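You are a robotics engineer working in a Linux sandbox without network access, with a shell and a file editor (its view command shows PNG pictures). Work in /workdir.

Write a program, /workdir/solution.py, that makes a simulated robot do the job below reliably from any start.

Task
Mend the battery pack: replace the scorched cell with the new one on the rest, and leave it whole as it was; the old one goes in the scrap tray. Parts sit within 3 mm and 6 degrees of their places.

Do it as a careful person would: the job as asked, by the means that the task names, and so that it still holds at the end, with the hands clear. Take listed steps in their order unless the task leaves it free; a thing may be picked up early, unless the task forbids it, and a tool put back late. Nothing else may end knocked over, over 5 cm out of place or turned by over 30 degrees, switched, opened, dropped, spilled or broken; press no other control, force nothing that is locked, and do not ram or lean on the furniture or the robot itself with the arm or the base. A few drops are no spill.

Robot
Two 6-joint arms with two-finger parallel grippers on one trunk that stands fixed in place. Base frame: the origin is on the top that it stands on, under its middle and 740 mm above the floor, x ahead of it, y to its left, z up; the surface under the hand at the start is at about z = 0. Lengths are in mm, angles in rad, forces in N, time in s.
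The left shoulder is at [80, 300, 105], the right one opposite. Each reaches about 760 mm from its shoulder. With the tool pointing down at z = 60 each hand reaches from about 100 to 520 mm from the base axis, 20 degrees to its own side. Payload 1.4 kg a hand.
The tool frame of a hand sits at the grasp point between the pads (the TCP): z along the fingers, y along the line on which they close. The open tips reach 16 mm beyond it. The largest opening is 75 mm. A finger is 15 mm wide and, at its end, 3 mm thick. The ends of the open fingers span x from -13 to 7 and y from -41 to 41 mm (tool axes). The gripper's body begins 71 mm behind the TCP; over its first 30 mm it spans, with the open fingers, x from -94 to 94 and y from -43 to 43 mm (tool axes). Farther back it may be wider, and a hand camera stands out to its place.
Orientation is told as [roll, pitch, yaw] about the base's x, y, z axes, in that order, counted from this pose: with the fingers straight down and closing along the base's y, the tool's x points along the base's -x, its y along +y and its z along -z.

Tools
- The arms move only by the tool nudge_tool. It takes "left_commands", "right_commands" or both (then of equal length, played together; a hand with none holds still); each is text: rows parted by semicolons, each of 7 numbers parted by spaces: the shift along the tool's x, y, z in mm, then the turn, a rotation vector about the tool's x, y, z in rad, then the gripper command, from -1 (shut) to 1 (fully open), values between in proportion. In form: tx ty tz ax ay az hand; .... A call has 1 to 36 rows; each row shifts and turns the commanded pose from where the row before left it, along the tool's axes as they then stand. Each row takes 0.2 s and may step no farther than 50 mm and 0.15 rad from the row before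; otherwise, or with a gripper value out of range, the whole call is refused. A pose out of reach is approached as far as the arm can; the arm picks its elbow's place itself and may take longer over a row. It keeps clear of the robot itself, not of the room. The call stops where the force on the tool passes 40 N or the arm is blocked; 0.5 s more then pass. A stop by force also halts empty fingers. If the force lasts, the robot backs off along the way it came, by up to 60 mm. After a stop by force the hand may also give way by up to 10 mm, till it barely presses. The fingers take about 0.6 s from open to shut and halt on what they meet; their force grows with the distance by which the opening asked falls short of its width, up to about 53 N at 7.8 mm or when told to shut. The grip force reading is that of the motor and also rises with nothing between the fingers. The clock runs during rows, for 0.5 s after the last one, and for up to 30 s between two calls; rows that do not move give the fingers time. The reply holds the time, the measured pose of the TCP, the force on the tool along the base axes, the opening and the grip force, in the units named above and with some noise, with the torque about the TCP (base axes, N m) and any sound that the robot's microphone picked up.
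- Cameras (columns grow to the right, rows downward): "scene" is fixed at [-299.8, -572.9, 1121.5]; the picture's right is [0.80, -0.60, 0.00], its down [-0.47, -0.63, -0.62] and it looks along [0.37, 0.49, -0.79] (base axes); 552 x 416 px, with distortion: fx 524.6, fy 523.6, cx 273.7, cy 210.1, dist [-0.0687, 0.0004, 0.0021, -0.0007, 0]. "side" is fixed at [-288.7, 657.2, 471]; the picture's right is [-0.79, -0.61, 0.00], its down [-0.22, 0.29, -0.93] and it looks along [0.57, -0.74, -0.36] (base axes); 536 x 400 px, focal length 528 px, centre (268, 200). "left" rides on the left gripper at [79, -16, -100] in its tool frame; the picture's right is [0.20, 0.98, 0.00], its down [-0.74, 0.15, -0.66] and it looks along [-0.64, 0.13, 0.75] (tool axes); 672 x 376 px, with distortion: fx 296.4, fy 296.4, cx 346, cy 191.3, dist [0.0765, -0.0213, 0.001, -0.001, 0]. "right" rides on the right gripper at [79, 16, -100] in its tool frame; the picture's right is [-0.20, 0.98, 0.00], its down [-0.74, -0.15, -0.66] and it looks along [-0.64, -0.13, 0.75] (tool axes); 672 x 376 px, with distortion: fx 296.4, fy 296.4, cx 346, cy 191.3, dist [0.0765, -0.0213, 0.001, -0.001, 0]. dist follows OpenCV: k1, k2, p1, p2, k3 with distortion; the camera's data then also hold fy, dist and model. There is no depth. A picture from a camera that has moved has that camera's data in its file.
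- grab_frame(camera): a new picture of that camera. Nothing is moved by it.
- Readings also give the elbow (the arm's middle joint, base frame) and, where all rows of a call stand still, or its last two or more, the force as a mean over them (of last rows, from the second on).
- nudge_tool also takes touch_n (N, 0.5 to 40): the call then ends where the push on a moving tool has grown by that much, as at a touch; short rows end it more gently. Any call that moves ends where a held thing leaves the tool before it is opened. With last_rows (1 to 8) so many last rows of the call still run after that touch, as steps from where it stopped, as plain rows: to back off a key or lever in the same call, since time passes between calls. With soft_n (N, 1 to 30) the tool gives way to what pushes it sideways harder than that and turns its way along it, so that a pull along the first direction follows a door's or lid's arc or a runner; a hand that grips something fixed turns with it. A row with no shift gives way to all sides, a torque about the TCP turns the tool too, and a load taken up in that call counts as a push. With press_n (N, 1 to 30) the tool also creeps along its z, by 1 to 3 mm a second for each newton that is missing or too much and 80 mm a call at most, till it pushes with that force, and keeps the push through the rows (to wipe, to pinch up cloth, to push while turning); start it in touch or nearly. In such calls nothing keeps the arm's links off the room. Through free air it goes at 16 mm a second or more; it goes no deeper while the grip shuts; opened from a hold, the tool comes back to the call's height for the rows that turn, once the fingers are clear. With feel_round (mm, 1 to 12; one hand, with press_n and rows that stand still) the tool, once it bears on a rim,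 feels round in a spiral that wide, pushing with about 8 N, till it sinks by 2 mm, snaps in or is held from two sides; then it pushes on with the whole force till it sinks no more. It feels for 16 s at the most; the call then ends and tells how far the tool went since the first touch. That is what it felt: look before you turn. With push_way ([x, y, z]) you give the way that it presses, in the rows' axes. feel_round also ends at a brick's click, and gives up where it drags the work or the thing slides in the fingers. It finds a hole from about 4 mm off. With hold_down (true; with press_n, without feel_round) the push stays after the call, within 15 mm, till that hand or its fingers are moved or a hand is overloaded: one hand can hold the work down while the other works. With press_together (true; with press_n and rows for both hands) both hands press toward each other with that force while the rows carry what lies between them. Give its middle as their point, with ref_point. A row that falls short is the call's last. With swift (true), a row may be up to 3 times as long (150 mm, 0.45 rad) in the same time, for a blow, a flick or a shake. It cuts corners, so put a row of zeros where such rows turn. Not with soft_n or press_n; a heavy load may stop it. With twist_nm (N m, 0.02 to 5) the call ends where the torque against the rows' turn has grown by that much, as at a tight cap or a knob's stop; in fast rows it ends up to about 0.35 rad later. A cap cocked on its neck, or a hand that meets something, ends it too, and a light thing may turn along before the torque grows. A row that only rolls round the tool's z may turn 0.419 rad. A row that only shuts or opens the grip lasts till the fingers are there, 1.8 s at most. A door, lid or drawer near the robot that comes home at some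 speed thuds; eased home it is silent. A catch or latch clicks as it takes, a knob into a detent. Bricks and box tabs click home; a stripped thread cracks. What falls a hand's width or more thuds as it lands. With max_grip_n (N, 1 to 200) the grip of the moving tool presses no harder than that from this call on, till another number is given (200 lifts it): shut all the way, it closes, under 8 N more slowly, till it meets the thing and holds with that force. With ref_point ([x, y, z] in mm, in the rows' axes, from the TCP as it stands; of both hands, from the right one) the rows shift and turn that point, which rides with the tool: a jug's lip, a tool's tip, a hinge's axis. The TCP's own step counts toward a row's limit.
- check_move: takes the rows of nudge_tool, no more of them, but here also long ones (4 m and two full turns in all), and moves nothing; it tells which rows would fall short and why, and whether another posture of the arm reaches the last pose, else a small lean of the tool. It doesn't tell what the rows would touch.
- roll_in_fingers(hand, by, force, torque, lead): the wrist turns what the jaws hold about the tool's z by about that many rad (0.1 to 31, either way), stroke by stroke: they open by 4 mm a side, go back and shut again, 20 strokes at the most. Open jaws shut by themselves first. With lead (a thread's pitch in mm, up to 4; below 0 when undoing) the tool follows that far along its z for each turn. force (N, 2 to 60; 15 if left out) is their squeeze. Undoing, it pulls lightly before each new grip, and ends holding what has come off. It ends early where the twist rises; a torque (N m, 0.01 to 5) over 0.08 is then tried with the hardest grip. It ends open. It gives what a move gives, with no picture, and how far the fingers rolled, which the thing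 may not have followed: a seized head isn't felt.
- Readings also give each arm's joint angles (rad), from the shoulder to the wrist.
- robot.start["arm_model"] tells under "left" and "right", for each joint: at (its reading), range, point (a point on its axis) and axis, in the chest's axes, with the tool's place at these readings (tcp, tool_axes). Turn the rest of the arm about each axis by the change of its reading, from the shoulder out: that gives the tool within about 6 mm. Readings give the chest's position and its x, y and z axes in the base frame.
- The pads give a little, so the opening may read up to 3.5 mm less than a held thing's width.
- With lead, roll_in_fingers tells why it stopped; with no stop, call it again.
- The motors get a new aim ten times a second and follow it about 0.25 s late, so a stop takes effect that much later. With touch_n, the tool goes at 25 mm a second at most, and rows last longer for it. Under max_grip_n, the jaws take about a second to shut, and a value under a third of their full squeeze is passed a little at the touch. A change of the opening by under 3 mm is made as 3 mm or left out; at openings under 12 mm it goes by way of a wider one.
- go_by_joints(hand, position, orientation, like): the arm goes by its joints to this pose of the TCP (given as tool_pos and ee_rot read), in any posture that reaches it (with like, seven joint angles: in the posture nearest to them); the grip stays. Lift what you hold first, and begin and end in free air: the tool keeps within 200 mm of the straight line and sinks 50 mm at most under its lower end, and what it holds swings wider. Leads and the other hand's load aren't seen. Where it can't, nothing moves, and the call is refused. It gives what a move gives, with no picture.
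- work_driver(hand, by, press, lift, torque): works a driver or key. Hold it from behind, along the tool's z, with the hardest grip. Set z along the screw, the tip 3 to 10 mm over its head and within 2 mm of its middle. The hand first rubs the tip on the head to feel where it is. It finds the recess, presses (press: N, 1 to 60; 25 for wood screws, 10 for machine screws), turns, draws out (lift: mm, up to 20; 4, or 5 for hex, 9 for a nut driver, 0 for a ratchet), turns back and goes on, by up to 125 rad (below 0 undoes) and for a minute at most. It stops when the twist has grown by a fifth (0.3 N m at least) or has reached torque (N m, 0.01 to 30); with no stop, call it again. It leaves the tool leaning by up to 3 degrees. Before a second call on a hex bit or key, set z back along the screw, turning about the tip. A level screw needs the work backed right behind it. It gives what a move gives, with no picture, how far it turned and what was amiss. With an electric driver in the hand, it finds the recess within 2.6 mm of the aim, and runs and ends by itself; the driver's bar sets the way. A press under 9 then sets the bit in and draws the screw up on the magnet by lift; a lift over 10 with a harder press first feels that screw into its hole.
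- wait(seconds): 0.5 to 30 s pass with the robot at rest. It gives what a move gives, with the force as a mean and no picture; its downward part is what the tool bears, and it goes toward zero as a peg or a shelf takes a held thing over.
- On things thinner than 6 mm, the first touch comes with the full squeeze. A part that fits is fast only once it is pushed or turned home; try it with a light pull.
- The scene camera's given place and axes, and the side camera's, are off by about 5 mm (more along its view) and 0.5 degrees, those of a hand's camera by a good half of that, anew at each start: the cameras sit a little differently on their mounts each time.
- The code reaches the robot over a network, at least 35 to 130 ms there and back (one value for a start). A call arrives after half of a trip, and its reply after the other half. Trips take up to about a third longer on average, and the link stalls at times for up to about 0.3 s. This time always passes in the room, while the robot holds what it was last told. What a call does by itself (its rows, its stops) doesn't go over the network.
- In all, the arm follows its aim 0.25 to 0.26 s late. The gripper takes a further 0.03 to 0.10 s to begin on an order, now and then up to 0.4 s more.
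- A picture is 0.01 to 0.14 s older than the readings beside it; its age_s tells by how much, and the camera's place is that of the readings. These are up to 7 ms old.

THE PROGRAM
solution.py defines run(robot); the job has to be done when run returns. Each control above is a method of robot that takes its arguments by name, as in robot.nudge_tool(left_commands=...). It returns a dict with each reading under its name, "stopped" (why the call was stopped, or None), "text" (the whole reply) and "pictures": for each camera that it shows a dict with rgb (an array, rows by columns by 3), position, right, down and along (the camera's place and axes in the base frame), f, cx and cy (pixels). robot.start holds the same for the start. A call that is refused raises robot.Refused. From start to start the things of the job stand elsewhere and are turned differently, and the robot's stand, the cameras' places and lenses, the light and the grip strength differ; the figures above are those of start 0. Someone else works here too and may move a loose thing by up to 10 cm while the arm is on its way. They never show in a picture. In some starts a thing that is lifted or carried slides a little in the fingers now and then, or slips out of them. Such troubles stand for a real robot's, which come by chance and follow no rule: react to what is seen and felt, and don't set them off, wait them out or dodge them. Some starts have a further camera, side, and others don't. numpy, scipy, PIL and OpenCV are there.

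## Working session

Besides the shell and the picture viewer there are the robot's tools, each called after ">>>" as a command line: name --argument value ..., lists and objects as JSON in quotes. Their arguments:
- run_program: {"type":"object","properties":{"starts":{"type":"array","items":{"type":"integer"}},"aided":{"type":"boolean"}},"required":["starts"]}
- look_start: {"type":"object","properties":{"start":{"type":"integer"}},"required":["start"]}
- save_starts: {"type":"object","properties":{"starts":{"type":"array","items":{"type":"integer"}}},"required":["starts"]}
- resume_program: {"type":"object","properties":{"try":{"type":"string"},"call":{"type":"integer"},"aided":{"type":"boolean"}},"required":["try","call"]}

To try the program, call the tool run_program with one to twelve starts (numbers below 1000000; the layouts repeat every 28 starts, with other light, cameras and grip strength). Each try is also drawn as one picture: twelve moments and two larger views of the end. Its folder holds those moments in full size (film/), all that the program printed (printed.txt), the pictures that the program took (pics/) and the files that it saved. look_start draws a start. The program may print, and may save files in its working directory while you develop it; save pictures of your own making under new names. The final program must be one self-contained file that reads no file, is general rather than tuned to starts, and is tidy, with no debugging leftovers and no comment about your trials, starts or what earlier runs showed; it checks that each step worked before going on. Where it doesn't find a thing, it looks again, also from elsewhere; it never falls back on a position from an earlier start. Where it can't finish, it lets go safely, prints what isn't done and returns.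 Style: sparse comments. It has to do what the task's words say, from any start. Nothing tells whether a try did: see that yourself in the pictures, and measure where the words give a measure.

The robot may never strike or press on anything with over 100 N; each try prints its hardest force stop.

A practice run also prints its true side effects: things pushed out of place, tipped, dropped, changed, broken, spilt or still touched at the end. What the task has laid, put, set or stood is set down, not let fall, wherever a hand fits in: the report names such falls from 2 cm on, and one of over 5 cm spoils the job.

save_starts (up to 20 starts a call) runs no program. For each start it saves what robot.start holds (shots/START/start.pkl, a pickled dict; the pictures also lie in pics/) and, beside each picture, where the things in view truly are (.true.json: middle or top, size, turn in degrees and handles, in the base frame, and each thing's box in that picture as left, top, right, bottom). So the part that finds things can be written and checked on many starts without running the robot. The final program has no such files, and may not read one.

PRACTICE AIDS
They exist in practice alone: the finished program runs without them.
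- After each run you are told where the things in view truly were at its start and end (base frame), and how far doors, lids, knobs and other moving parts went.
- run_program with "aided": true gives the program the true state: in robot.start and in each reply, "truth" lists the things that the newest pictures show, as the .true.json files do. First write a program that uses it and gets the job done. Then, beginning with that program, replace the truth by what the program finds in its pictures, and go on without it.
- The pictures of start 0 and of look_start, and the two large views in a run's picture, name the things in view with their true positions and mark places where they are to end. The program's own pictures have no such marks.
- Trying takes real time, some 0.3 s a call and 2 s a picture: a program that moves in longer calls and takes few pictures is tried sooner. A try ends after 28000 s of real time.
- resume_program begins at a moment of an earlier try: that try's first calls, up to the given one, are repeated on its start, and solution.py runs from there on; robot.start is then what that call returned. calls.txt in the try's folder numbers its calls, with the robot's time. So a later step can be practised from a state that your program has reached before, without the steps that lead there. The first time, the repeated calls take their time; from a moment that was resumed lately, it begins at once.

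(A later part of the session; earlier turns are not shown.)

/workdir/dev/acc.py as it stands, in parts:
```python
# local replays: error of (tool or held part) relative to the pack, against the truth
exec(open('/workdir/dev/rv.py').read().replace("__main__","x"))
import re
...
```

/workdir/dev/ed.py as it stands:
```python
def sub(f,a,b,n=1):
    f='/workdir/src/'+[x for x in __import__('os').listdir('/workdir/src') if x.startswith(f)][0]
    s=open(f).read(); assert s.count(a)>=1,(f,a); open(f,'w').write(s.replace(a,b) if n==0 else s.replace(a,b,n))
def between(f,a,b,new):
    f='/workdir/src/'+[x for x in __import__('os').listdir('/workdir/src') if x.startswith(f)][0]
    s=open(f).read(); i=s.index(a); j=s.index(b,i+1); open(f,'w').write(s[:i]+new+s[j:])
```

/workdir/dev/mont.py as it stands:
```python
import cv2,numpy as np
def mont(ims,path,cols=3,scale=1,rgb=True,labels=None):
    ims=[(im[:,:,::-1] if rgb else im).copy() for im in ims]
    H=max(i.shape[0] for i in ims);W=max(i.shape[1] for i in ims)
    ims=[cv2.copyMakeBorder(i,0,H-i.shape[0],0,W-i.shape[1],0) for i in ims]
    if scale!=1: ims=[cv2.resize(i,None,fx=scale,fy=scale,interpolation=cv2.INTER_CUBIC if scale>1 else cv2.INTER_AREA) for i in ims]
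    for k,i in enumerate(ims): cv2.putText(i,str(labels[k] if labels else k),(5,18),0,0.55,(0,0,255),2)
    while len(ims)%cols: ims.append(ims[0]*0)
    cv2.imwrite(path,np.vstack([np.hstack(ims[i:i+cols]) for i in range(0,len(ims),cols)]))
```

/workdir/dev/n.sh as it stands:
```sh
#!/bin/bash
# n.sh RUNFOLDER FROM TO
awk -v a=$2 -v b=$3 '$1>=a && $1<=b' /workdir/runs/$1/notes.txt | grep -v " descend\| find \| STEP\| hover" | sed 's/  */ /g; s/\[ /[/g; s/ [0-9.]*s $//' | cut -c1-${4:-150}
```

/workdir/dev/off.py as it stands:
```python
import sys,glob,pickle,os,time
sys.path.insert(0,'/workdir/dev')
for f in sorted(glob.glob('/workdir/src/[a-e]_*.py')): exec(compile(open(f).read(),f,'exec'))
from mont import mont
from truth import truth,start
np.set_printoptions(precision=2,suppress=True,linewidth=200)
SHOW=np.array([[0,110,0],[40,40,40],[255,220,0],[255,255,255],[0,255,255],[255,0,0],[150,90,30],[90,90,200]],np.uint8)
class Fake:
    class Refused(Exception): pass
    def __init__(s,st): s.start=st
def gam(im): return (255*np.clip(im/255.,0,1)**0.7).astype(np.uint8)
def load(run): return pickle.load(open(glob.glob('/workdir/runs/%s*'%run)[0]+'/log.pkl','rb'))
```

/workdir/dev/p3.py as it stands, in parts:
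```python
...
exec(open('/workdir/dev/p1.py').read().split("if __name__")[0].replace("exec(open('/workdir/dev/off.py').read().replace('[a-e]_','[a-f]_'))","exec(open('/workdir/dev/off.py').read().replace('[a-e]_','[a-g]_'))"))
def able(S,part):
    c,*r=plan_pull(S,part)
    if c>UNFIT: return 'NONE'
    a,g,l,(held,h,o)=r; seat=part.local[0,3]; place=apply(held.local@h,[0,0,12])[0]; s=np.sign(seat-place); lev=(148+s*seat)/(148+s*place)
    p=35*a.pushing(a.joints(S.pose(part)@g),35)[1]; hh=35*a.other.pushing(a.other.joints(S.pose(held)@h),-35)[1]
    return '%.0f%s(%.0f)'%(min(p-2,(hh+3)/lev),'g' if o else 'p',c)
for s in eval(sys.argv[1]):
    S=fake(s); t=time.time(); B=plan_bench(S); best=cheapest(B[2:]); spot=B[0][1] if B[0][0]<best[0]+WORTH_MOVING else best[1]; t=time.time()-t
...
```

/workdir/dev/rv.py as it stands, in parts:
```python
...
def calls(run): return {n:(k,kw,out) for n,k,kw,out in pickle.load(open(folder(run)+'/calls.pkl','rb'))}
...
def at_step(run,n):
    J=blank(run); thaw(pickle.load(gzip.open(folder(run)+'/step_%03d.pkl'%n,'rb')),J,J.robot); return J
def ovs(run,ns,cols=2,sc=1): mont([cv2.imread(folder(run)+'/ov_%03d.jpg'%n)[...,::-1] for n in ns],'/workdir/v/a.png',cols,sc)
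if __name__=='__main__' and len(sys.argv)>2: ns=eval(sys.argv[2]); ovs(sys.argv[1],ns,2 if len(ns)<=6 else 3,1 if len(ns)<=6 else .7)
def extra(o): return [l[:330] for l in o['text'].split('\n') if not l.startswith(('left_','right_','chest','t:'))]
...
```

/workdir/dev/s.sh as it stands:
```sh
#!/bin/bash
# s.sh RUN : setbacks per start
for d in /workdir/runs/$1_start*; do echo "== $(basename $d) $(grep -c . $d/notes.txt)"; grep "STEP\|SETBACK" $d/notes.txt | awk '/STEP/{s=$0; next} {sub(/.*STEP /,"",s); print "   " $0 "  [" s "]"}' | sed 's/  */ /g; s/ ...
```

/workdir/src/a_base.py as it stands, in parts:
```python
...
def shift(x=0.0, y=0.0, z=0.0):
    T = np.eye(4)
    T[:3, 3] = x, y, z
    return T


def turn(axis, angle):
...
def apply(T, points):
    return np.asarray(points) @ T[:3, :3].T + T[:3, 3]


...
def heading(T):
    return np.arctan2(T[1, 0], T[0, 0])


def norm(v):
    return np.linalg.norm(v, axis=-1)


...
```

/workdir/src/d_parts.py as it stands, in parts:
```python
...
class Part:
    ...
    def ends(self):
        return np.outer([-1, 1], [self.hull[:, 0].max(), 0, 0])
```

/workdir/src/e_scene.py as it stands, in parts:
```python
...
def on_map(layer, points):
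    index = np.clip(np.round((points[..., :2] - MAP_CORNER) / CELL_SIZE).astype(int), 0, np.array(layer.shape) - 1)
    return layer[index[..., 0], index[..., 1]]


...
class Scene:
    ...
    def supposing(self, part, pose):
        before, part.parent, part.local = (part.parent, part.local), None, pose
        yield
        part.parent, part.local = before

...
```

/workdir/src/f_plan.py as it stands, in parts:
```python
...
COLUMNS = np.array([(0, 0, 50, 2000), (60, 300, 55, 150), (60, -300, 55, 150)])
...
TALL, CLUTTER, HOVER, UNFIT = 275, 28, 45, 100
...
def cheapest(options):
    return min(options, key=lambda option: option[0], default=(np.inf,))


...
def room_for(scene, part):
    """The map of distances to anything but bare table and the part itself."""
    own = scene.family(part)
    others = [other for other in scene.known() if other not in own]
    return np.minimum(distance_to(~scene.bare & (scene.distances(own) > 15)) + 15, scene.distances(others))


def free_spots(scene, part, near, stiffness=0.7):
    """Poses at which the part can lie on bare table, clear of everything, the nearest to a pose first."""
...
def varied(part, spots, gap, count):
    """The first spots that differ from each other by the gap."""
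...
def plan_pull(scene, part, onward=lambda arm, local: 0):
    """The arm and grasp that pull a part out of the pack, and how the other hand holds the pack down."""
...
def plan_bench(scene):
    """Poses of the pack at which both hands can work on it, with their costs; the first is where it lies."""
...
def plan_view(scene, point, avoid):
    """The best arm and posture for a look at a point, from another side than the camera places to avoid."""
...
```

>>> run_program --starts '[0,3,4,5,9,8]' --aided true

```text
start 0: the program ran to its end; ended at 582 s after 296 calls; force stops 0; side effects: none; picture: runs/034_start0/film.png
truly, at the start (base frame, mm): battery shell middle [135.0, 2.0, 8.0], turned -81.0 degrees; cell middle [338.0, 193.0, 9.0], turned 94.0 degrees; battery lid middle [128.0, 0.0, 15.0], turned -81.0 degrees; lid clip middle [112.0, 103.0, 15.0], turned -81.0 degrees; lid clip middle [145.0, -102.0, 15.0], turned -81.0 degrees; scrap tray top [300.0, -164.0, 4.0], turned -54.0 degrees; rest middle [270.0, 260.0, 7.0], turned -90.0 degrees; scrap tray middle [300.0, -164.0, 14.0], turned -54.0 degrees; switch plate middle [350.0, 580.0, 16.0], turned -90.0 degrees; leaflet middle [517.0, 4.0, 133.0], turned -93.0 degrees; keycap board middle [265.0, 580.0, 7.0], turned -90.0 degrees; red keycap middle [173.0, 522.0, 12.0], turned -90.0 degrees; purple keycap middle [231.0, 580.0, 12.0], turned -90.0 degrees; blue keycap middle [173.0, 580.0, 12.0], turned -90.0 degrees; green keycap middle [231.0, 638.0, 12.0], turned -90.0 degrees; yellow keycap middle [173.0, 638.0, 12.0], turned -90.0 degrees
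truly, at the end (base frame, mm): battery shell middle [133.0, 3.0, 8.0], turned -81.0 degrees; cell middle [132.0, -32.0, 12.0], turned -81.0 degrees; battery lid middle [127.0, 1.0, 15.0], turned -81.0 degrees; lid clip middle [110.0, 105.0, 15.0], turned -81.0 degrees; lid clip middle [144.0, -101.0, 15.0], turned -80.0 degrees; scorched cell middle [298.0, -166.0, 13.0], turned 156.0 degrees; scrap tray top [300.0, -164.0, 4.0], turned -54.0 degrees; rest middle [270.0, 260.0, 7.0], turned -90.0 degrees; scrap tray middle [300.0, -164.0, 14.0], turned -54.0 degrees
The pack is mended.

start 3: the program ran to its end; ended at 742 s after 354 calls; force stops 0; side effects: none; picture: runs/034_start3/film.png
truly, at the start (base frame, mm): battery shell middle [251.0, -122.0, 8.0], turned -3.0 degrees; cell middle [179.0, 66.0, 9.0], turned -69.0 degrees; battery lid middle [250.0, -128.0, 15.0], turned -3.0 degrees; lid clip middle [146.0, -122.0, 15.0], turned -3.0 degrees; lid clip middle [354.0, -134.0, 15.0], turned -3.0 degrees; scrap tray top [494.0, -271.0, 4.0], turned -65.0 degrees; scrap tray middle [494.0, -271.0, 14.0], turned -65.0 degrees; leaflet middle [483.0, 53.0, 133.0], turned -44.0 degrees; rest middle [78.0, 92.0, 7.0], turned -45.0 degrees
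truly, at the end (base frame, mm): battery shell middle [250.0, -122.0, 8.0], turned -4.0 degrees; cell middle [215.0, -126.0, 12.0], turned -4.0 degrees; cell middle [284.0, -131.0, 12.0], turned -4.0 degrees; cell middle [353.0, -136.0, 12.0], turned -4.0 degrees; battery lid middle [249.0, -128.0, 15.0], turned -4.0 degrees; lid clip middle [146.0, -121.0, 15.0], turned -4.0 degrees; lid clip middle [353.0, -136.0, 15.0], turned -4.0 degrees; scorched cell middle [491.0, -271.0, 13.0], turned -95.0 degrees; scrap tray top [494.0, -271.0, 4.0], turned -65.0 degrees
Could not put on the lid this time: the lid did not go on.
The pack is mended.

start 4: the program ran to its end; ended at 575 s after 298 calls; force stops 0; side effects: none; picture: runs/034_start4/film.png
truly, at the start (base frame, mm): battery shell middle [304.0, -145.0, 8.0], turned -73.0 degrees; cell middle [433.0, 94.0, 9.0], turned 151.0 degrees; battery lid middle [298.0, -147.0, 15.0], turned -73.0 degrees; lid clip middle [267.0, -48.0, 15.0], turned -73.0 degrees; lid clip middle [329.0, -246.0, 15.0], turned -73.0 degrees; scrap tray top [333.0, -389.0, 4.0], turned 152.0 degrees; orange keycap middle [331.0, 322.0, 12.0], turned -90.0 degrees; thumb nut middle [390.0, 380.0, 12.0], turned 0.0 degrees; switch plate middle [450.0, 380.0, 16.0], turned -90.0 degrees; keycap board middle [365.0, 380.0, 7.0], turned -90.0 degrees; purple keycap middle [331.0, 380.0, 12.0], turned -90.0 degrees; scrap tray middle [333.0, -389.0, 14.0], turned 152.0 degrees; red keycap middle [273.0, 322.0, 12.0], turned -90.0 degrees; leaflet middle [586.0, -301.0, 133.0], turned -102.0 degrees; blue keycap middle [273.0, 380.0, 12.0], turned -90.0 degrees; green keycap middle [331.0, 438.0, 12.0],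 turned -90.0 degrees
truly, at the end (base frame, mm): battery shell middle [302.0, -144.0, 8.0], turned -72.0 degrees; cell middle [307.0, -179.0, 12.0], turned -73.0 degrees; battery lid middle [296.0, -146.0, 15.0], turned -72.0 degrees; lid clip middle [265.0, -47.0, 15.0], turned -73.0 degrees; lid clip middle [328.0, -245.0, 15.0], turned -72.0 degrees; scrap tray top [339.0, -396.0, 4.0], turned 155.0 degrees; red keycap middle [273.0, 322.0, 12.0], turned -90.0 degrees; blue keycap middle [273.0, 380.0, 12.0], turned -90.0 degrees; orange keycap middle [331.0, 322.0, 12.0], turned -90.0 degrees; purple keycap middle [331.0, 380.0, 12.0], turned -90.0 degrees; yellow keycap middle [273.0, 438.0, 12.0], turned -90.0 degrees; scrap tray middle [339.0, -396.0, 14.0], turned 155.0 degrees
The pack is mended.

start 5: the program ran to its end; ended at 255 s after 132 calls; force stops 0; side effects: none; picture: runs/034_start5/film.png
truly, at the start (base frame, mm): battery shell middle [377.0, 227.0, 8.0], turned -178.0 degrees; cell middle [561.0, 416.0, 9.0], turned -73.0 degrees; battery lid middle [377.0, 233.0, 15.0], turned -178.0 degrees; lid clip middle [481.0, 236.0, 15.0], turned -178.0 degrees; lid clip middle [273.0, 230.0, 15.0], turned -178.0 degrees; scrap tray top [218.0, 37.0, 4.0], turned -98.0 degrees; rest middle [516.0, 346.0, 7.0], turned -135.0 degrees; leaflet middle [509.0, 11.0, 133.0], turned -133.0 degrees; scrap tray middle [218.0, 37.0, 14.0], turned -98.0 degrees; orange keycap middle [674.0, 559.0, 12.0], turned -135.0 degrees; red keycap middle [633.0, 600.0, 12.0], turned -135.0 degrees
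truly, at the end (base frame, mm): battery shell middle [118.0, -131.0, 8.0], turned 179.0 degrees; cell middle [561.0, 416.0, 9.0], turned -73.0 degrees; battery lid middle [118.0, -125.0, 15.0], turned 179.0 degrees; lid clip middle [222.0, -127.0, 15.0], turned 179.0 degrees; lid clip middle [269.0, -231.0, 13.0], turned 135.0 degrees; scrap tray top [218.0, 37.0, 4.0], turned -98.0 degrees
Could not take off a clip this time: the fingers did not get round the lid.
Could not take off a clip this time: the lid has to be reached another way.
Could not take off a clip this time: the fingers did not get round the lid.
Could not take off a clip this time: the fingers did not get round the lid.
Could not take off a clip this time: the fingers did not get round the lid.
Could not take off a clip this time: the lid has to be reached another way.
Could not take off a clip this time: both hands do not fit in at the clip.
Could not take off a clip this time: both hands do not fit in at the clip.
Not done: take off a clip, and all that follows.

start 9: the program ran to its end; ended at 653 s after 339 calls; force stops 0; side effects: none; picture: runs/034_start9/film.png
truly, at the start (base frame, mm): battery shell middle [358.0, -49.0, 8.0], turned -47.0 degrees; cell middle [166.0, -139.0, 9.0], turned -74.0 degrees; battery lid middle [353.0, -54.0, 15.0], turned -47.0 degrees; lid clip middle [283.0, 23.0, 15.0], turned -47.0 degrees; lid clip middle [424.0, -130.0, 15.0], turned -47.0 degrees; scrap tray top [278.0, -229.0, 4.0], turned -83.0 degrees; scrap tray middle [278.0, -229.0, 14.0], turned -83.0 degrees; leaflet middle [499.0, 37.0, 133.0], turned -46.0 degrees; rest middle [78.0, 92.0, 7.0], turned -45.0 degrees; switch plate middle [-92.0, 375.0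, 16.0], turned -45.0 degrees
truly, at the end (base frame, mm): battery shell middle [357.0, -49.0, 8.0], turned -47.0 degrees; cell middle [376.0, -78.0, 12.0], turned -47.0 degrees; battery lid middle [352.0, -54.0, 15.0], turned -47.0 degrees; lid clip middle [282.0, 23.0, 15.0], turned -48.0 degrees; lid clip middle [423.0, -130.0, 15.0], turned -47.0 degrees; scorched cell middle [284.0, -235.0, 13.0], turned 128.0 degrees; scrap tray top [278.0, -229.0, 4.0], turned -83.0 degrees; scrap tray middle [278.0, -229.0, 14.0], turned -83.0 degrees
Could not put on the lid this time: the lid has moved.
Could not put on the lid this time: the lid did not go on.
The pack is mended.

start 8: the program ran to its end; ended at 633 s after 315 calls; force stops 0; side effects: none; picture: runs/034_start8/film.png
truly, at the start (base frame, mm): battery shell middle [467.0, 37.0, 8.0], turned -89.0 degrees; cell middle [435.0, 239.0, 9.0], turned 60.0 degrees; battery lid middle [460.0, 37.0, 15.0], turned -89.0 degrees; lid clip middle [459.0, 141.0, 15.0], turned -89.0 degrees; lid clip middle [462.0, -67.0, 15.0], turned -89.0 degrees; scrap tray top [357.0, -220.0, 4.0], turned 33.0 degrees; scrap tray middle [357.0, -220.0, 14.0], turned 33.0 degrees; rest middle [370.0, 160.0, 7.0], turned -90.0 degrees; orange keycap middle [331.0, 422.0, 12.0], turned -90.0 degrees; red keycap middle [273.0, 422.0, 12.0], turned -90.0 degrees; thumb nut middle [390.0, 480.0, 12.0], turned 0.0 degrees; switch plate middle [450.0, 480.0, 16.0], turned -90.0 degrees; keycap board middle [365.0, 480.0, 7.0], turned -90.0 degrees; purple keycap middle [331.0, 480.0, 12.0], turned -90.0 degrees; blue keycap middle [273.0, 480.0, 12.0], turned -90.0 degrees; green keycap middle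 [331.0, 538.0, 12.0], turned -90.0 degrees
truly, at the end (base frame, mm): battery shell middle [464.0, 34.0, 8.0], turned -89.0 degrees; cell middle [458.0, -1.0, 12.0], turned -89.0 degrees; battery lid middle [457.0, 33.0, 15.0], turned -89.0 degrees; lid clip middle [456.0, 138.0, 15.0], turned -89.0 degrees; lid clip middle [459.0, -70.0, 15.0], turned -89.0 degrees; scorched cell middle [358.0, -221.0, 13.0], turned -177.0 degrees; scrap tray top [357.0, -220.0, 4.0], turned 33.0 degrees; scrap tray middle [357.0, -220.0, 14.0], turned 33.0 degrees; red keycap middle [273.0, 422.0, 12.0], turned -90.0 degrees
Could not find the scorched cell this time: the scorched cell was not made out.
Could not put in the new cell this time: the new cell has moved.
The pack is mended.
```

```bash
cd /workdir && dev/s.sh 034; dev/n.sh 034_start5 22 105 130 | grep -v "recover\|withdraw\|settle True\|push l [0-9] \|push . 1[0-9]"
```

```text
== 034_start0 293
12 19 -21 -21 
== 034_start3 330
 254 568.2 the lid did not go on [put on the lid]
19 16 -28 -21 
== 034_start4 295
16 19 -21 -28 
== 034_start5 155
 91 192.1 the fingers did not get round the lid [take off a clip]
 94 196.6 the lid has to be reached another way [take off a clip]
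 103 207.7 the fingers did not get round the lid [take off a clip]
 115 222.2 the fingers did not get round the lid [take off a clip]
 127 237.1 the fingers did not get round the lid [take off a clip]
 130 241.9 the lid has to be reached another way [take off a clip]
 130 241.9 both hands do not fit in at the clip [take off a clip]
 130 241.9 both hands do not fit in at the clip [take off a clip]
23 
== 034_start8 315
 123 298.4 the scorched cell was not made out [find the scorched cell]
 163 376.6 the new cell has moved [put in the new cell]
16 23 -21 -21 
== 034_start9 318
 199 436.5 the lid has moved [put on the lid]
 225 474.2 the lid did not go on [put on the lid]
19 16 -28 -21 
 24 68.2 look l pack OK [-1.3 1.1 1.2] [0. 0. 0.] conn+lid+clip 0.95; new 0.93 0.1s lid(-17,3,1|0)
 24 68.2 pick pack . .
 24 68.2 close_on left pack T(-2,0,30|180,t0) 56
 26 80.2 look l pack OK [1.5 0.4 -0.8] [0. 0.1 0.1] conn+lid+clip 0.92 0.1s lid(-17,4,0|0)
 28 82.6 look l pack OK [0.2 -0.6 -0.4] [-0.2 -0.1 0. ] conn+lid+clip 0.91 0.1s lid(-17,4,1|0)
 32 88.1 grip l 0 33.3
 33 90.0 lay_down left . T(95,-130,0|-0,t0)
 36 100.0 look l pack OK [0.2 0.6 -0.5] [0.1 0.3 -0.1] conn+lid+clip 0.59; scra 1.00 0.1s lid(-16,0,7|1)
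 39 105.1 release left . T(94,-130,0|0,t0) .
 40 106.7 grip l 47 47.0
 42 108.7 look l pack OK [-0.7 1.2 8.7] [-1.4 0. -0.1] conn+lid+clip 0.92; scra 1.00 0.2s lid(-17,-1,1|0)
 42 108.7 pull_out clip
 42 108.7 hold_down left lid T(-7,5,24|111,t29) 0
 44 114.2 look l pack OK [0.6 -1.5 -0.8] [-0.1 -0.1 0.1] conn+lid+clip+clip 0.83 0.1s lid(-17,-1,1|0)
 46 116.8 look l pack OK [-0.2 -1. -0.6] [0.1 -0.1 -0.1] lid+clip+clip 0.83 0.1s lid(-17,-1,1|0)
 51 121.8 settle False [-0.7 0.4 -3.1] [0.5 0.5 -0. ]
 53 125.4 push l -35 [88.1 -116.2 35. ] F [0. -0. 30.] other z 429.6 [1. 1. -1.]
 53 125.4 close_on right clip T(1,-0,10|-0,t8) 62.9
 56 136.2 look r pack OK [2.5 -4.5 3.5] [-0.2 -0.2 -0.2] lid+clip 0.81 0.2s lid(-15,-2,1|0)
 58 138.4 look r pack OK [0.3 -0.4 0.4] [-0.1 -0.1 -0.3] lid+clip 0.95 0.1s lid(-15,-2,1|0)
 65 146.8 grip r 0 40.0
 66 148.0 push r 8 [-7.6 -130.5 23.8] F [-1. 2. -5.] other z 34.8 [0. -1. 30.]
 70 152.6 ! nudge_tool None pop 
 70 152.6 push r 23 [5.5 -128.9 44.5] F [1. -2. -3.] other z 34.8 [0. -0. 28.]
 71 153.8 push r 27 [8.7 -121.9 51.6] F [-1. -0. -3.] other z 34.8 [0. -1. 29.]
 75 158.9 look l pack OK [-1. 2.9 -0.1] [0.2 0.1 -0. ] conn+lid+clip 0.75 0.2s lid(-16,-1,1|0)
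 75 158.9 park clip
 76 164.8 lay_down right . T(255,-230,13|-45,t0)
 78 169.3 look r clip OK [0.1 0.3 -0.2] [0. 0.8 -0.1] clip 0.95; lid+clip 0.94 0.1s cli(-15,-1,1|-0)
 80 173.6 release right . T(254,-232,13|-45,t0) .
 81 175.1 grip r 54 53.8
 83 177.1 look r clip OK [0.4 -0.1 2.1] [0.1 -0.2 0.7] clip 0.92; clip 0.82 0.1s cli(-15,-1,0|1)
 83 177.1 pull_out clip
 83 177.1 hold_down right lid T(5,-0,16|-0,t40) 56
 83 177.1 close_on right lid T(5,-0,16|-0,t40) 56
 85 184.9 look r pack OK [1.6 -3. 0.7] [-1. -0.1 -0.3] pack+conn+lid 0.79 0.2s lid(-16,-2,1|-0)
 87 187.0 look r pack OK [0.1 -0.2 -0.3] [-0.3 0.1 -0.1] pack+conn+lid 0.79 0.1s lid(-16,-2,1|-0)
 91 192.1 settle False [-2.4 -2.4 7.6] [-3.6 0.5 -1.7]
 91 192.1 SETBACK the fingers did not get round the lid
 92 194.1 pull_out clip
 92 194.1 hold_down right lid T(5,-0,16|-0,t40) 56
 92 194.1 close_on right lid T(5,-0,16|-0,t40) 56
 94 196.6 look r pack OK [1.8 1.3 -0. ] [-0. 0. -0.2] pack+conn+lid 0.80 0.2s lid(-16,-1,1|-1)
 94 196.6 SETBACK the lid has to be reached another way
 94 196.6 pull_out clip
 94 196.6 hold_down right lid T(-8,-0,16|-0,t40) 56
 94 196.6 close_on right lid T(-8,-0,16|-0,t40) 56
 96 199.6 look r pack OK [-0.3 0.2 -0.2] [-0.1 0.2 0.3] pack+conn+lid 0.89 0.2s lid(-16,-1,1|-0)
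 98 201.7 look r pack OK [-0.1 -1.1 -0.2] [-0.1 0.1 -0.2] pack+conn+lid 0.88 0.1s lid(-16,-1,1|-0)
103 207.7 settle False [-4.7 -1.1 5.3] [-2.7 -0.3 -1.6]
103 207.7 SETBACK the fingers did not get round the lid
104 209.8 pull_out clip
104 209.8 hold_down right lid T(-8,-0,16|-0,t40) 56
104 209.8 close_on right lid T(-8,-0,16|-0,t40) 56
```

View /workdir/runs/034_start5/film.png

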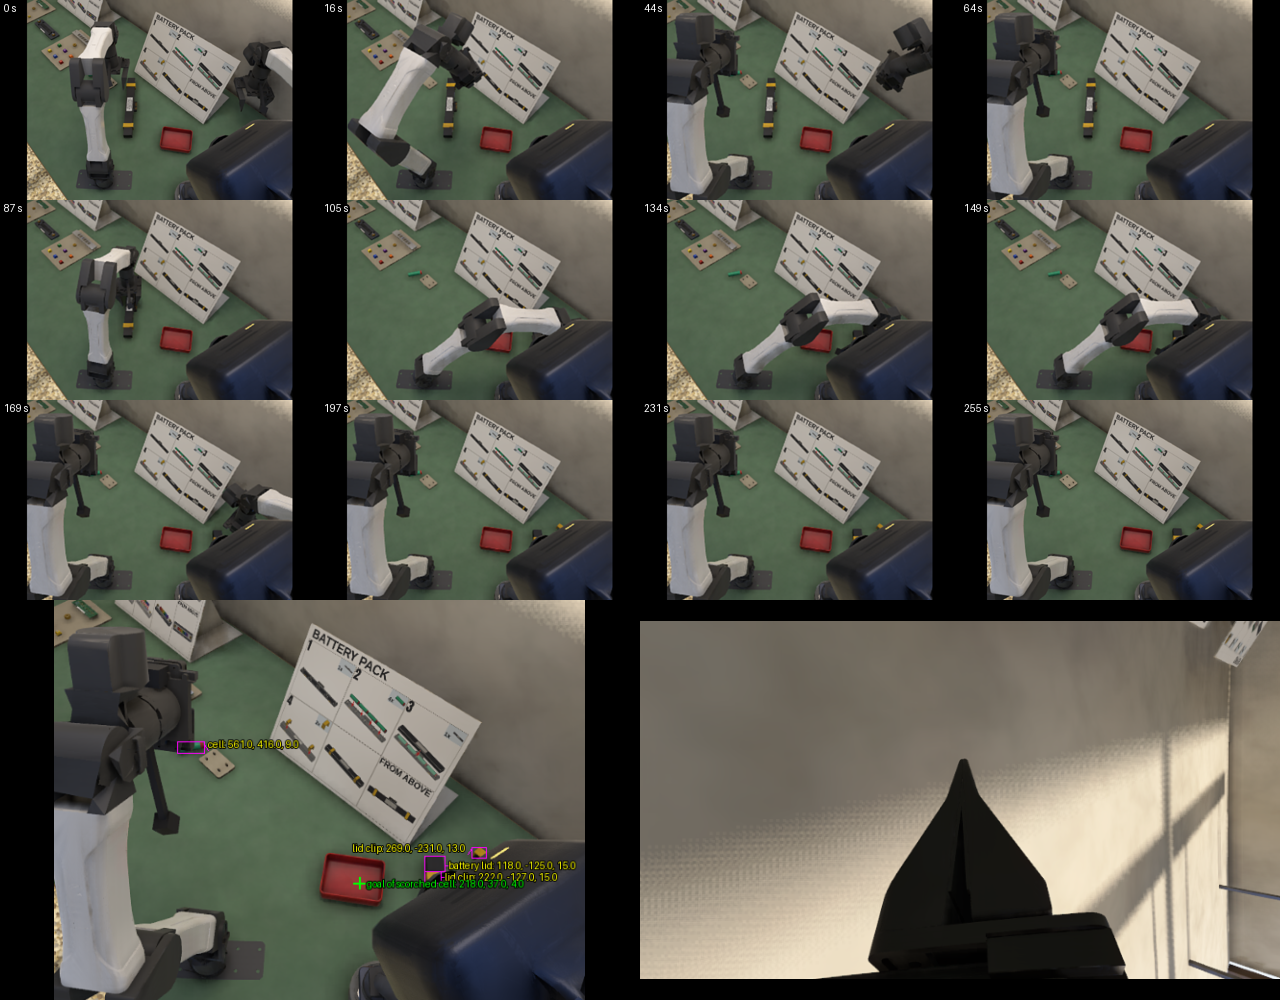

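```bash
cd /workdir && cat > /tmp/q.py <<'E'
exec(open('/workdir/dev/rv.py').read().replace("__main__","x"))
J=at_step('034_start5',22); S=J.scene; pack=S.shell
src=open('/workdir/dev/p3.py').read(); exec(src[src.index('def able'):src.index('for s in eval')])
def stretch(spot): return max(norm(apply(spot, pack.ends() / 4)[:, None, :2] - COLUMNS[1:, :2]).max() - 430, 0) / 25
spots = sorted([(cost + stretch(spot), spot) for cost, spot in free_spots(S, pack, shift(270) @ turn(Z, np.pi / 2), 1) if spot[1, 0] > -0.01],key=lambda s:s[0])
for c,spot in [(0,pack.local)]+varied(pack,spots,50,32):
    with S.supposing(pack,spot): print('%.1f %.0f,%.0f|%.0f'%(c,*spot[:2,3],np.degrees(heading(spot))),[able(S,c) for c in S.clips],flush=True)
E
python3 /tmp/q.py
```

```text
0.0 360,235|2 ['NONE', 'NONE']
3.0 95,10|90 ['NONE', 'NONE']
3.2 95,-30|112 ['NONE', 'NONE']
3.3 95,-130|0 ['20p(11)', '21g(15)']
3.3 95,-130|180 ['21g(14)', '21p(11)']
3.3 115,-90|112 ['19p(13)', 'NONE']
4.2 95,70|68 ['NONE', '17p(22)']
4.7 175,-150|157 ['18p(18)', '22p(10)']
5.1 175,-110|135 ['22p(9)', 'NONE']
5.2 135,-150|112 ['17p(18)', 'NONE']
5.3 95,-150|157 ['NONE', 'NONE']
5.5 175,-170|135 ['16p(23)', 'NONE']
5.9 115,130|68 ['NONE', 'NONE']
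6.4 155,-150|0 ['24p(5)', '17g(30)']
6.4 155,-150|180 ['17g(30)', 'NONE']
6.6 135,170|23 ['NONE', 'NONE']
6.9 255,170|157 ['NONE', 'NONE']
7.0 215,-190|157 ['NONE', '22p(8)']
7.0 155,-210|112 ['12p(25)', 'NONE']
7.1 135,190|68 ['NONE', '15p(19)']
7.3 155,210|45 ['NONE', '11p(23)']
7.5 255,210|135 ['18p(12)', 'NONE']
7.7 95,170|0 ['20p(11)', 'NONE']
7.7 95,170|180 ['NONE', '20p(11)']
7.7 115,-190|135 ['11p(26)', 'NONE']
7.9 135,-190|157 ['NONE', 'NONE']
7.9 155,170|0 ['NONE', 'NONE']
7.9 155,170|180 ['NONE', 'NONE']
8.1 235,-170|135 ['13p(26)', '24p(5)']
8.1 215,170|0 ['NONE', 'NONE']
8.1 215,170|180 ['NONE', 'NONE']
8.2 275,170|112 ['24p(8)', '18p(11)']
8.2 275,190|0 ['NONE', 'NONE']
```

```bash
cd /workdir && cat > /tmp/e.py <<'E'
exec(open('/workdir/dev/ed.py').read())
between('f', "def plan_bench(", "def plan_view(", '''def plan_bench(scene):
    """Poses of the pack at which both hands can work on it, with their costs; the first is where it lies."""
    pack, room, options = scene.shell, room_for(scene, scene.shell), []

    def awkward(spot):
        reach = norm(apply(spot, pack.ends() / 4)[:, None, :2] - COLUMNS[1:, :2]).max()
        return max(reach - 430, 0) / 30 + max(190 - spot[0, 3], 0) / 30

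    spots = [(cost + awkward(spot), spot) for cost, spot in free_spots(scene, pack, shift(270) @ turn(Z, np.pi / 2), 1)
             if spot[1, 0] > 0.01]
    for _, spot in [(0, pack.local)] + varied(pack, sorted(spots, key=lambda spot: spot[0]), 40, 70):
        cost = (67 - on_map(room, apply(spot, np.linspace(*pack.ends(), 11))).min()).clip(0) / 25
        with scene.supposing(pack, spot):
            for clip in scene.clips:
                cost += plan_pull(scene, clip)[0] / 2 if cost < cheapest(options)[0] + 2 else np.inf
        options.append((cost, spot))
        if len(options) > 7 and cheapest(options)[0] < 3 + len(options) / 6:
            break
    least = min(cheapest(options)[0], UNFIT)
    return [(cost - least, spot @ turn(Z, flip)) for cost, spot in options for flip in (0, np.pi)]


''')
E
python3 /tmp/e.py; dev/n.sh 034_start3 232 280 160 | grep "look\|misfit\|settle\|push\|SETB"; echo; dev/n.sh 034_start9 192 250 160| grep "look\|misfit\|settle\|push\|SETB"
```

```text
233 536.6 look r pack OK [-2.8 -3.4 0. ] [-0.3 0.2 -0.2] pack+conn+cell+cell+cell+new 0.89; lid 0.80; clip 1.00 0.2s cel(-11,-2,0|-2)
233 536.6 misfit [-0. -0. -0.4 -0. -0. -0.6]
235 540.7 look r lid OK [0.8 -0.3 -0.3] [-0.1 -0.2 -0. ] pack+cell+new 0.72; scra 0.95; scor 1.00; lid 0.98; clip 1.00 0.2s lid(-18,-5,1|-1)
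237 543.2 look r lid OK [-0.8 0.4 0. ] [0.1 0.2 -0. ] pack+cell 0.81; scra 0.98; lid 0.98; clip 0.98 0.1s lid(-18,-5,1|-1)
237 543.2 settle True [0.1 0.8 -0.8] [-0.4 -0.1 -0.1]
238 545.3 settle True [0.3 0.6 -0.2] [-0.4 -0.2 -0.1]
242 552.6 look r pack OK [0. -0.1 -0. ] [-0.1 -0. 0.1] lid 0.90; pack+conn+cell+new 0.88; scra 0.96; scor 1.00 0.3s lid(-14,-0,1|-2) cel(-12,-2,0|-2)
249 562.0 settle True [0.2 -0.1 -0. ] [0. 0.1 -0. ]
252 566.8 push r -8 [116.2 -92.4 33.8] F [-1. -2. 8.] other z 455.2 [-1. -0. 1.]
253 568.2 push r -3 [116.4 -92.1 34. ] F [-1. -2. 3.] other z 455.2 [-0. -0. 3.]
254 568.2 look r lid OK [-0.1 -0. -0.1] [-0. 1.9 -0. ] lid 0.87; conn 0.62; clip 0.88 0.2s lid(-12,1,-0|-2)
254 568.2 misfit [-0.4 -2.8 8.2 -0.5 -0.3 -0.4]
254 568.2 SETBACK the lid did not go on
258 573.9 look r pack OK [-1.2 -0.4 -0.2] [0.1 0.1 0. ] lid 0.90; pack+conn+cell+new 0.91; scra 0.78; scor 1.00 0.2s lid(-13,-0,1|-2) cel(-11,-3,0|-2)
264 582.3 settle True [-0.2 0. -0.1] [-0. 0.1 -0.1]
267 587.0 push r -8 [117.2 -93.1 29.5] F [-1. 0. 7.] other z 455.1 [-0. 0. 2.]
268 588.5 push r -3 [117.3 -92.8 29.9] F [-1. -2. 4.] other z 455.1 [-0. -0. 1.]
269 588.5 look r lid OK [-0.1 0. -0.1] [-0. 0.1 0.1] lid 0.88; conn 0.75; clip 0.85 0.2s lid(-12,1,0|-2)
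269 588.5 misfit [-0.6 -0.8 -0.4 -0.6 0.5 -0.7]
274 596.5 look r clip OK [-0.3 -0.9 0.4] [-0.2 0.1 -0. ] lid 1.00; scra 1.00; scor 0.74; clip 0.92 0.2s cli(-14,-3,-0|-1)
276 599.2 look r clip OK [-0.8 -0.6 -0. ] [-0.1 0.1 0.1] lid 1.00; scra 1.00; scor 0.78; clip 0.98 0.3s cli(-14,-3,-0|-1)
277 600.8 settle True [0.2 -1.1 0.2] [0. 0.1 0.2]
279 603.6 settle True [0.8 -1.1 -0.6] [-0. 0.4 0.1]

195 428.5 look r pack OK [0.2 1.6 0.4] [0.1 0.2 -0.3] pack+conn+cell+cell+cell+new 0.81; clip 1.00; clip 0.80 0.2s cel(-15,2,0|0)
195 428.5 misfit [-0.8 0.1 0.8 -0.8 -0. 0.5]
197 434.1 look r lid OK [0.4 0.1 1.6] [-0.2 -0.2 0.2] lid 0.86 0.2s lid(-14,-2,1|-0)
199 436.5 look r lid OK [-33.3 -81.3 -0.1] [0.1 0. 1.9] lid 1.00 0.5s lid(-15,-3,1|-0)
199 436.5 SETBACK the lid has moved
202 440.9 look r lid OK [0.1 0.3 -0.2] [0. 0.1 0. ] lid 0.80 0.1s lid(-14,-3,1|-0)
204 443.4 look r lid OK [0.3 -0.1 0.7] [-0.2 -0.1 0. ] lid 0.94 0.1s lid(-14,-3,1|-0)
205 444.7 settle True [-0.6 -1. 0.4] [0. 0.3 0.2]
207 447.6 settle True [-0.7 0.4 0.6] [-0.1 0.3 0. ]
211 456.5 look r pack OK [2.8 -0.2 -0.8] [-0.2 -0.1 0.3] lid 0.95; pack+conn+cell+new 0.64; scra 0.90 0.3s lid(-15,1,1|-0) cel(-12,2,0|1)
220 468.1 settle True [-0.3 -0.2 0.2] [-0.4 -0.1 -0. ]
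223 472.8 push r -8 [271.8 -25.5 34.1] F [0. 2. 11.] other z 418.6 [-0. 0. 1.]
224 474.2 push r -3 [271.9 -25.3 34.3] F [-1. -1. 3.] other z 418.6 [-0. 1. 1.]
225 474.2 look r lid OK [0. 0. -0.] [-0. 0.1 0. ] lid 0.99; scra 0.98; scor 0.75 0.2s lid(-16,2,-0|-0)
225 474.2 misfit [-1.3 -1.4 4.5 -1.3 -1.6 1.6]
225 474.2 SETBACK the lid did not go on
229 479.6 look r pack OK [0.4 -0.8 -0.5] [-0.1 0. -0. ] lid 0.97; pack+conn+cell+new 0.68; scra 0.95 0.2s lid(-15,2,1|-0) cel(-13,2,0|-0)
239 492.1 settle False [-0.8 -0.4 -1.8] [-0. -0. 0.1]
242 496.6 push r -8 [271.1 -24.5 31.4] F [2. 1. 10.] other z 418.7 [0. 0. 1.]
243 498.1 push r -3 [271.5 -24. 31.9] F [0. -0. 3.] other z 418.7 [-1. 1. 2.]
244 498.1 look r lid OK [0. 0. 0.1] [0. -0.6 0. ] lid 0.99; conn 0.63; scra 0.93; scor 0.75 0.2s lid(-16,2,1|-0)
244 498.1 misfit [-1.4 -0.1 0.6 -1.4 -0.6 1. ]
250 511.6 look l clip OK [-1.5 0.6 -0.2] [0.2 0.3 -0.3] conn+lid 0.79; clip 0.88 0.2s cli(-15,2,-0|-1)
```

```bash
cd /workdir && dev/n.sh 034_start8 108 128 160 | grep "look\|SETB\|insp"; dev/n.sh 034_start4 140 165 150 | grep -v "settle T"; python3 dev/rv.py 034_start8 "[$(grep ' look ' runs/034_start8/notes.txt | awk '$1>=114 && $1<=127 {printf "%s,", $1}')]"
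```

```text
108 259.4 look r lid OK [-0.1 0.3 0.1] [-0.1 0.1 -0.1] lid 0.91; pack+conn 0.70; scra 1.00; new 0.79 0.3s lid(-9,-3,-1|-1)
113 267.6 look r lid OK [1.5 -0.9 0.3] [-0.1 -0.4 0.1] pack+conn 0.57; scra 1.00; new 0.77; lid 0.94 0.3s lid(-10,-3,0|-0)
113 267.6 inspect
115 270.4 look r pack OK [-1.1 1.1 -0.5] [0.2 0.1 -0.1] pack+conn 0.79; scra 1.00; lid 0.98; clip 0.98
118 282.3 look l pack OK [0.1 -1.8 0.3] [-0.2 0.1 -0.1] pack+conn 0.79; scra 0.98; lid 0.96; clip 0.98
120 285.1 look l pack MISS [-0.4 -0.9 -0.5] [-0.1 0.1 -0.1] scra 0.56; lid 0.95
123 298.4 look r pack MISS [-0.1 -1.2 0.2] [-0.2 0. 0.1] new 0.74; lid 0.98
123 298.4 SETBACK the scorched cell was not made out
123 298.4 inspect
125 301.1 look r pack MISS [0.6 0.2 -0.3] [0. -0.1 0. ] clip 0.98
140 329.9 grip r 0 16.6
141 331.1 push r 8 [256. -51. 26.1] F [-0. -2. -8.] other z 27.9 [1. 0. 31.]
142 332.2 push r 12 [256.5 -50.8 26.4] F [-0. 0. -8.] other z 28.0 [1. -0. 31.]
143 333.4 push r 16 [257.1 -50.2 28.4] F [-0. -2. -10.] other z 28.0 [0. -0. 30.]
144 334.5 push r 19 [274.9 -28.2 60.5] F [0. -0. -2.] other z 27.9 [1. -2. 28.]
145 336.3 withdraw
148 340.2 look l pack OK [0.6 -1. 0.1] [-0.2 -0. 0.1] pack+conn+cell+cell+cell 0.71; scor 0.86; lid 0.74 0.3s cel(-13,4,1|0)
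149 344.4 lay_down right scrap tray T(0,0,13|180,t0)
151 350.4 look r scrap tray OK [3.6 -3.7 2.1] [-0.3 -0.6 2.9] scor 0.61; scra 0.68 0.2s sco(-10,2,3|0)
153 354.7 release right . T(325,-392,13|154,t0) .
154 356.2 grip r 31 30.6
156 358.2 look r scorched cell OK [-2.3 0. 0.6] [-0. 0.2 0. ] scra 0.72; scor 0.68 0.2s sco(-9,1,0|-0)
156 358.2 pick new cell pack .
156 358.2 close_on right new cell T(2,4,11|-0,t17) 30
158 363.2 look r new cell OK [-0.4 3.3 -1.6] [0.6 -0.2 -0.3] new 0.93; lid 0.89 0.2s new(-12,4,0|0)
160 365.7 look r new cell OK [-0.4 -0.1 0.2] [-0. 0.1 -0. ] new 0.93; lid 0.96 0.2s new(-12,4,0|0)
```

View /workdir/v/a.png

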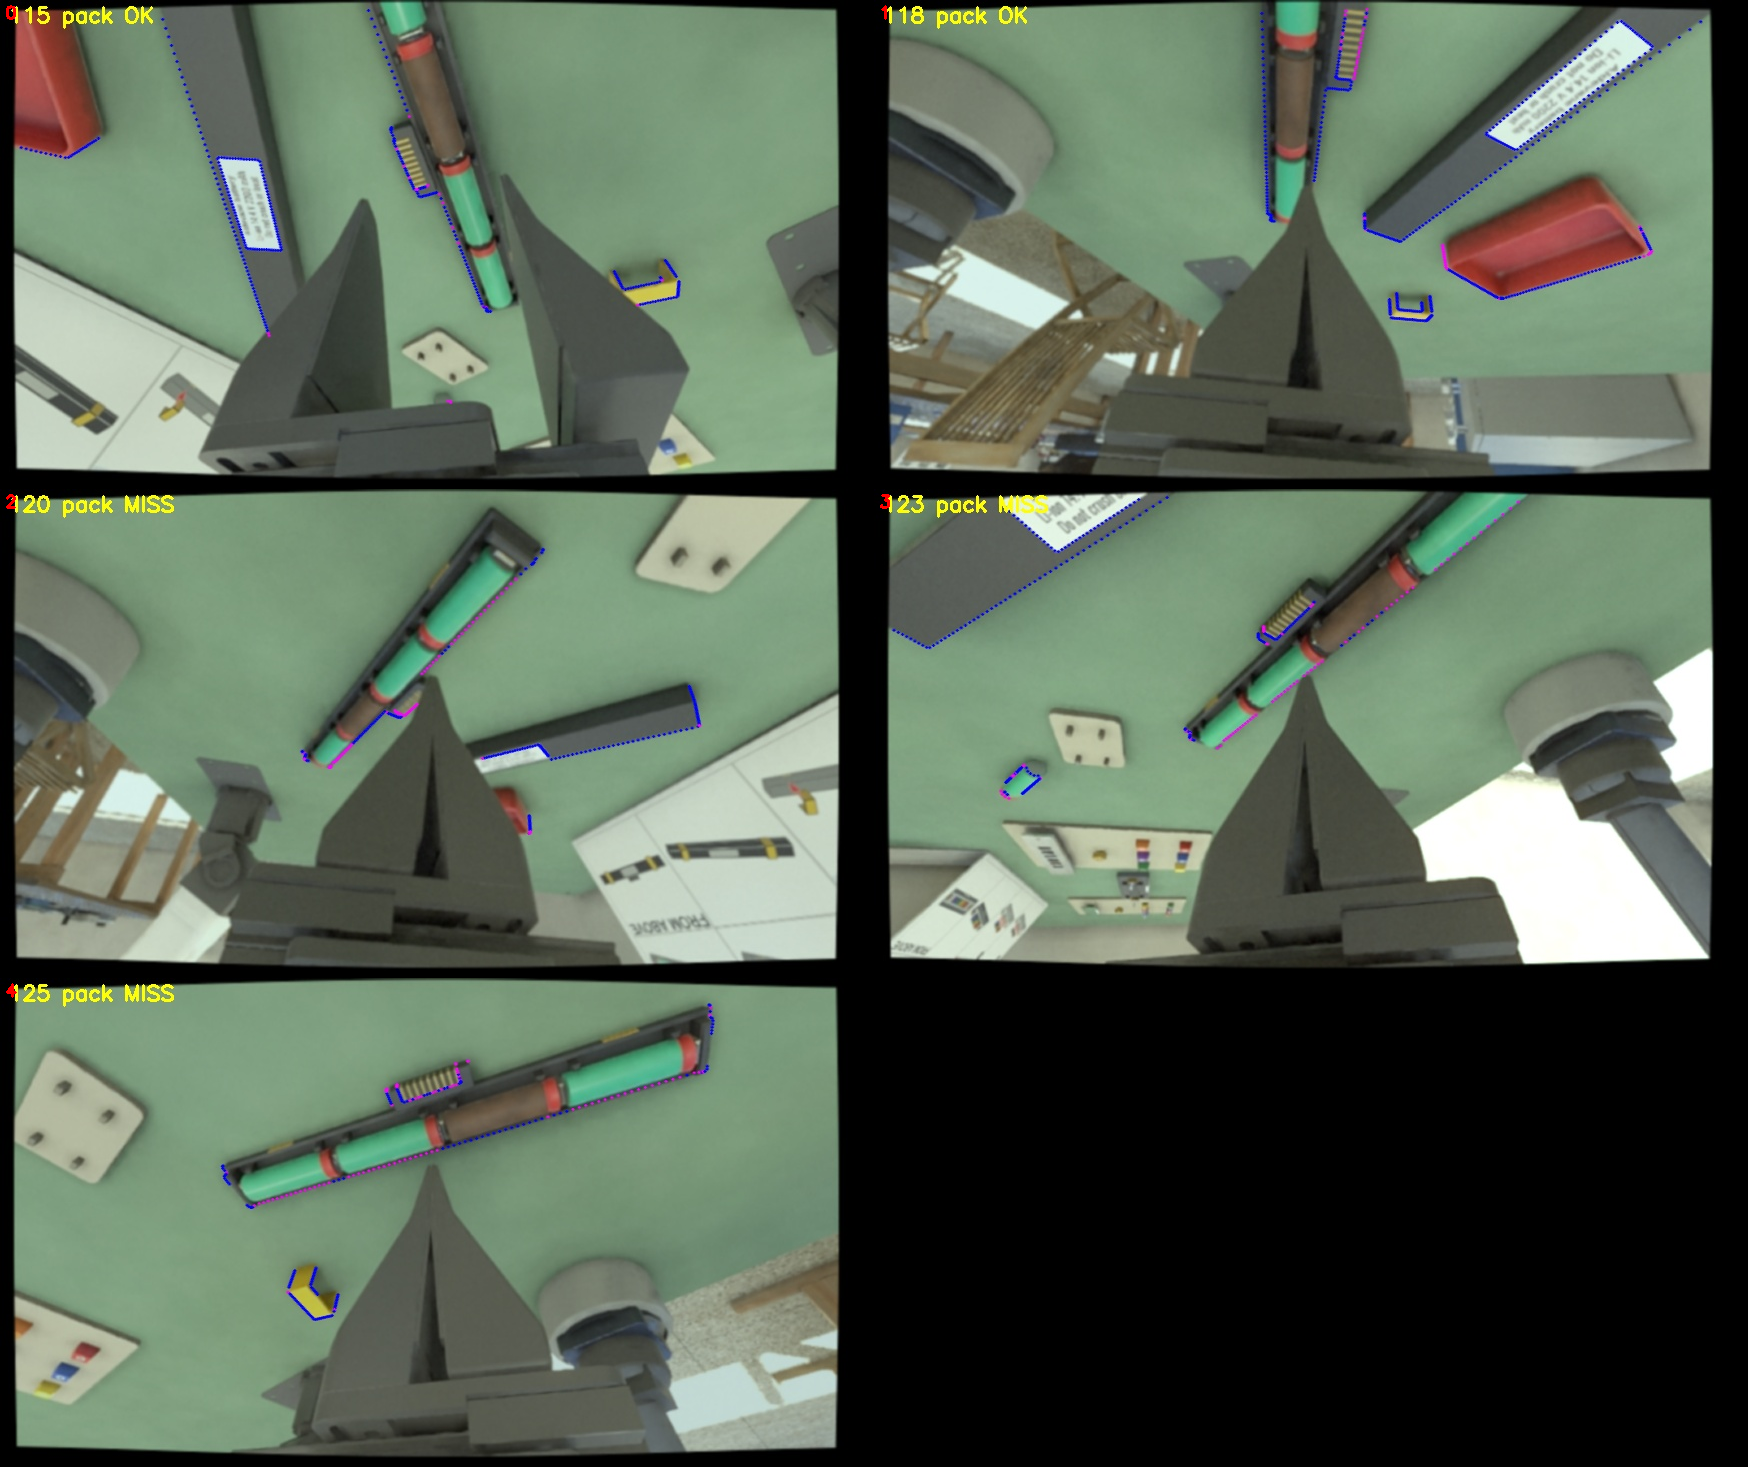

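```bash
cd /workdir && cat > dev/moves.py <<'E'
# when did things change in the truth
exec(open('/workdir/dev/rv.py').read().replace("__main__","x"))
for run in sys.argv[2:]:
    last={}
    for n,(k,kw,o) in calls(run).items():
        for t in o.get('truth') or []:
            if 'centre' in t and any(w in t['name'] for w in sys.argv[1].split(',')):
                v=np.r_[t['centre'],t.get('yaw') or 0]
                if t['name'] in last and abs(v-last[t['name']][1]).max()>1.5: print(run,t['name'],last[t['name']][0],'->',n,last[t['name']][1],v)
                last[t['name']]=n,v
E
python3 dev/moves.py tray,rest,leaflet,board,plate 034_start4 034_start0 034_start3 034_start8 034_start9; dev/n.sh 034_start4 62 72 150; dev/n.sh 034_start4 96 112 150 | grep -v "settle\|push"
```

```text
034_start4 scrap tray 67 -> 68 [ 333. -389.   14.  152.] [ 339. -396.   14.  155.]
 62 169.3 lay_down right . T(215,-250,13|90,t0)
 64 172.1 look r clip OK [0.8 0. 0.1] [0. 0.2 0. ] clip 1.00 0.1s cli(-11,3,2|0)
 65 174.3 settle True [-0.5 0.2 -1.4] [0.5 -0.2 0.1]
 66 176.0 release right . T(214,-249,13|90,t0) .
 67 177.6 grip r 54 53.3
 69 179.9 look r clip OK [2. 0.6 0.5] [-0.1 -0.2 -1.6] clip 1.00 0.1s cli(-11,3,0|-1)
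 69 179.9 pull_out clip
 69 179.9 hold_down right lid T(11,3,25|71,t10) 0
 71 186.2 look r pack OK [-1.5 -0.5 -0.6] [0.1 0.1 -0.2] conn+lid+clip 0.94; scra 1.00; new 0.85; clip 0.98 0.2s lid(-13,3,1|0)
 97 231.6 look l clip OK [1.7 0.8 0.1] [0. 0.1 -3.2] clip 0.79 0.1s cli(-13,3,0|2)
 97 231.6 pick lid . .
 98 238.7 close_on right lid T(-4,0,15|180,t8) 56
100 244.2 look r pack OK [1.7 1.3 -0.1] [0. -0.1 0.2] conn+lid 0.74; new 1.00; clip 0.97 0.2s lid(-12,3,1|-0)
102 246.8 look r pack OK [0.2 -0.1 0.4] [-0. 0. 0.] conn+lid 0.82; new 1.00; clip 1.00 0.2s lid(-12,3,1|-0)
105 251.5 grip r 0 33.1
106 253.5 park lid
106 253.5 lay_down right . T(455,-30,10|45,t0)
108 256.7 look r lid OK [0.5 -0.4 0.4] [0.1 -0.2 0.2] lid 0.90; new 0.97 0.1s lid(-12,3,2|1)
```

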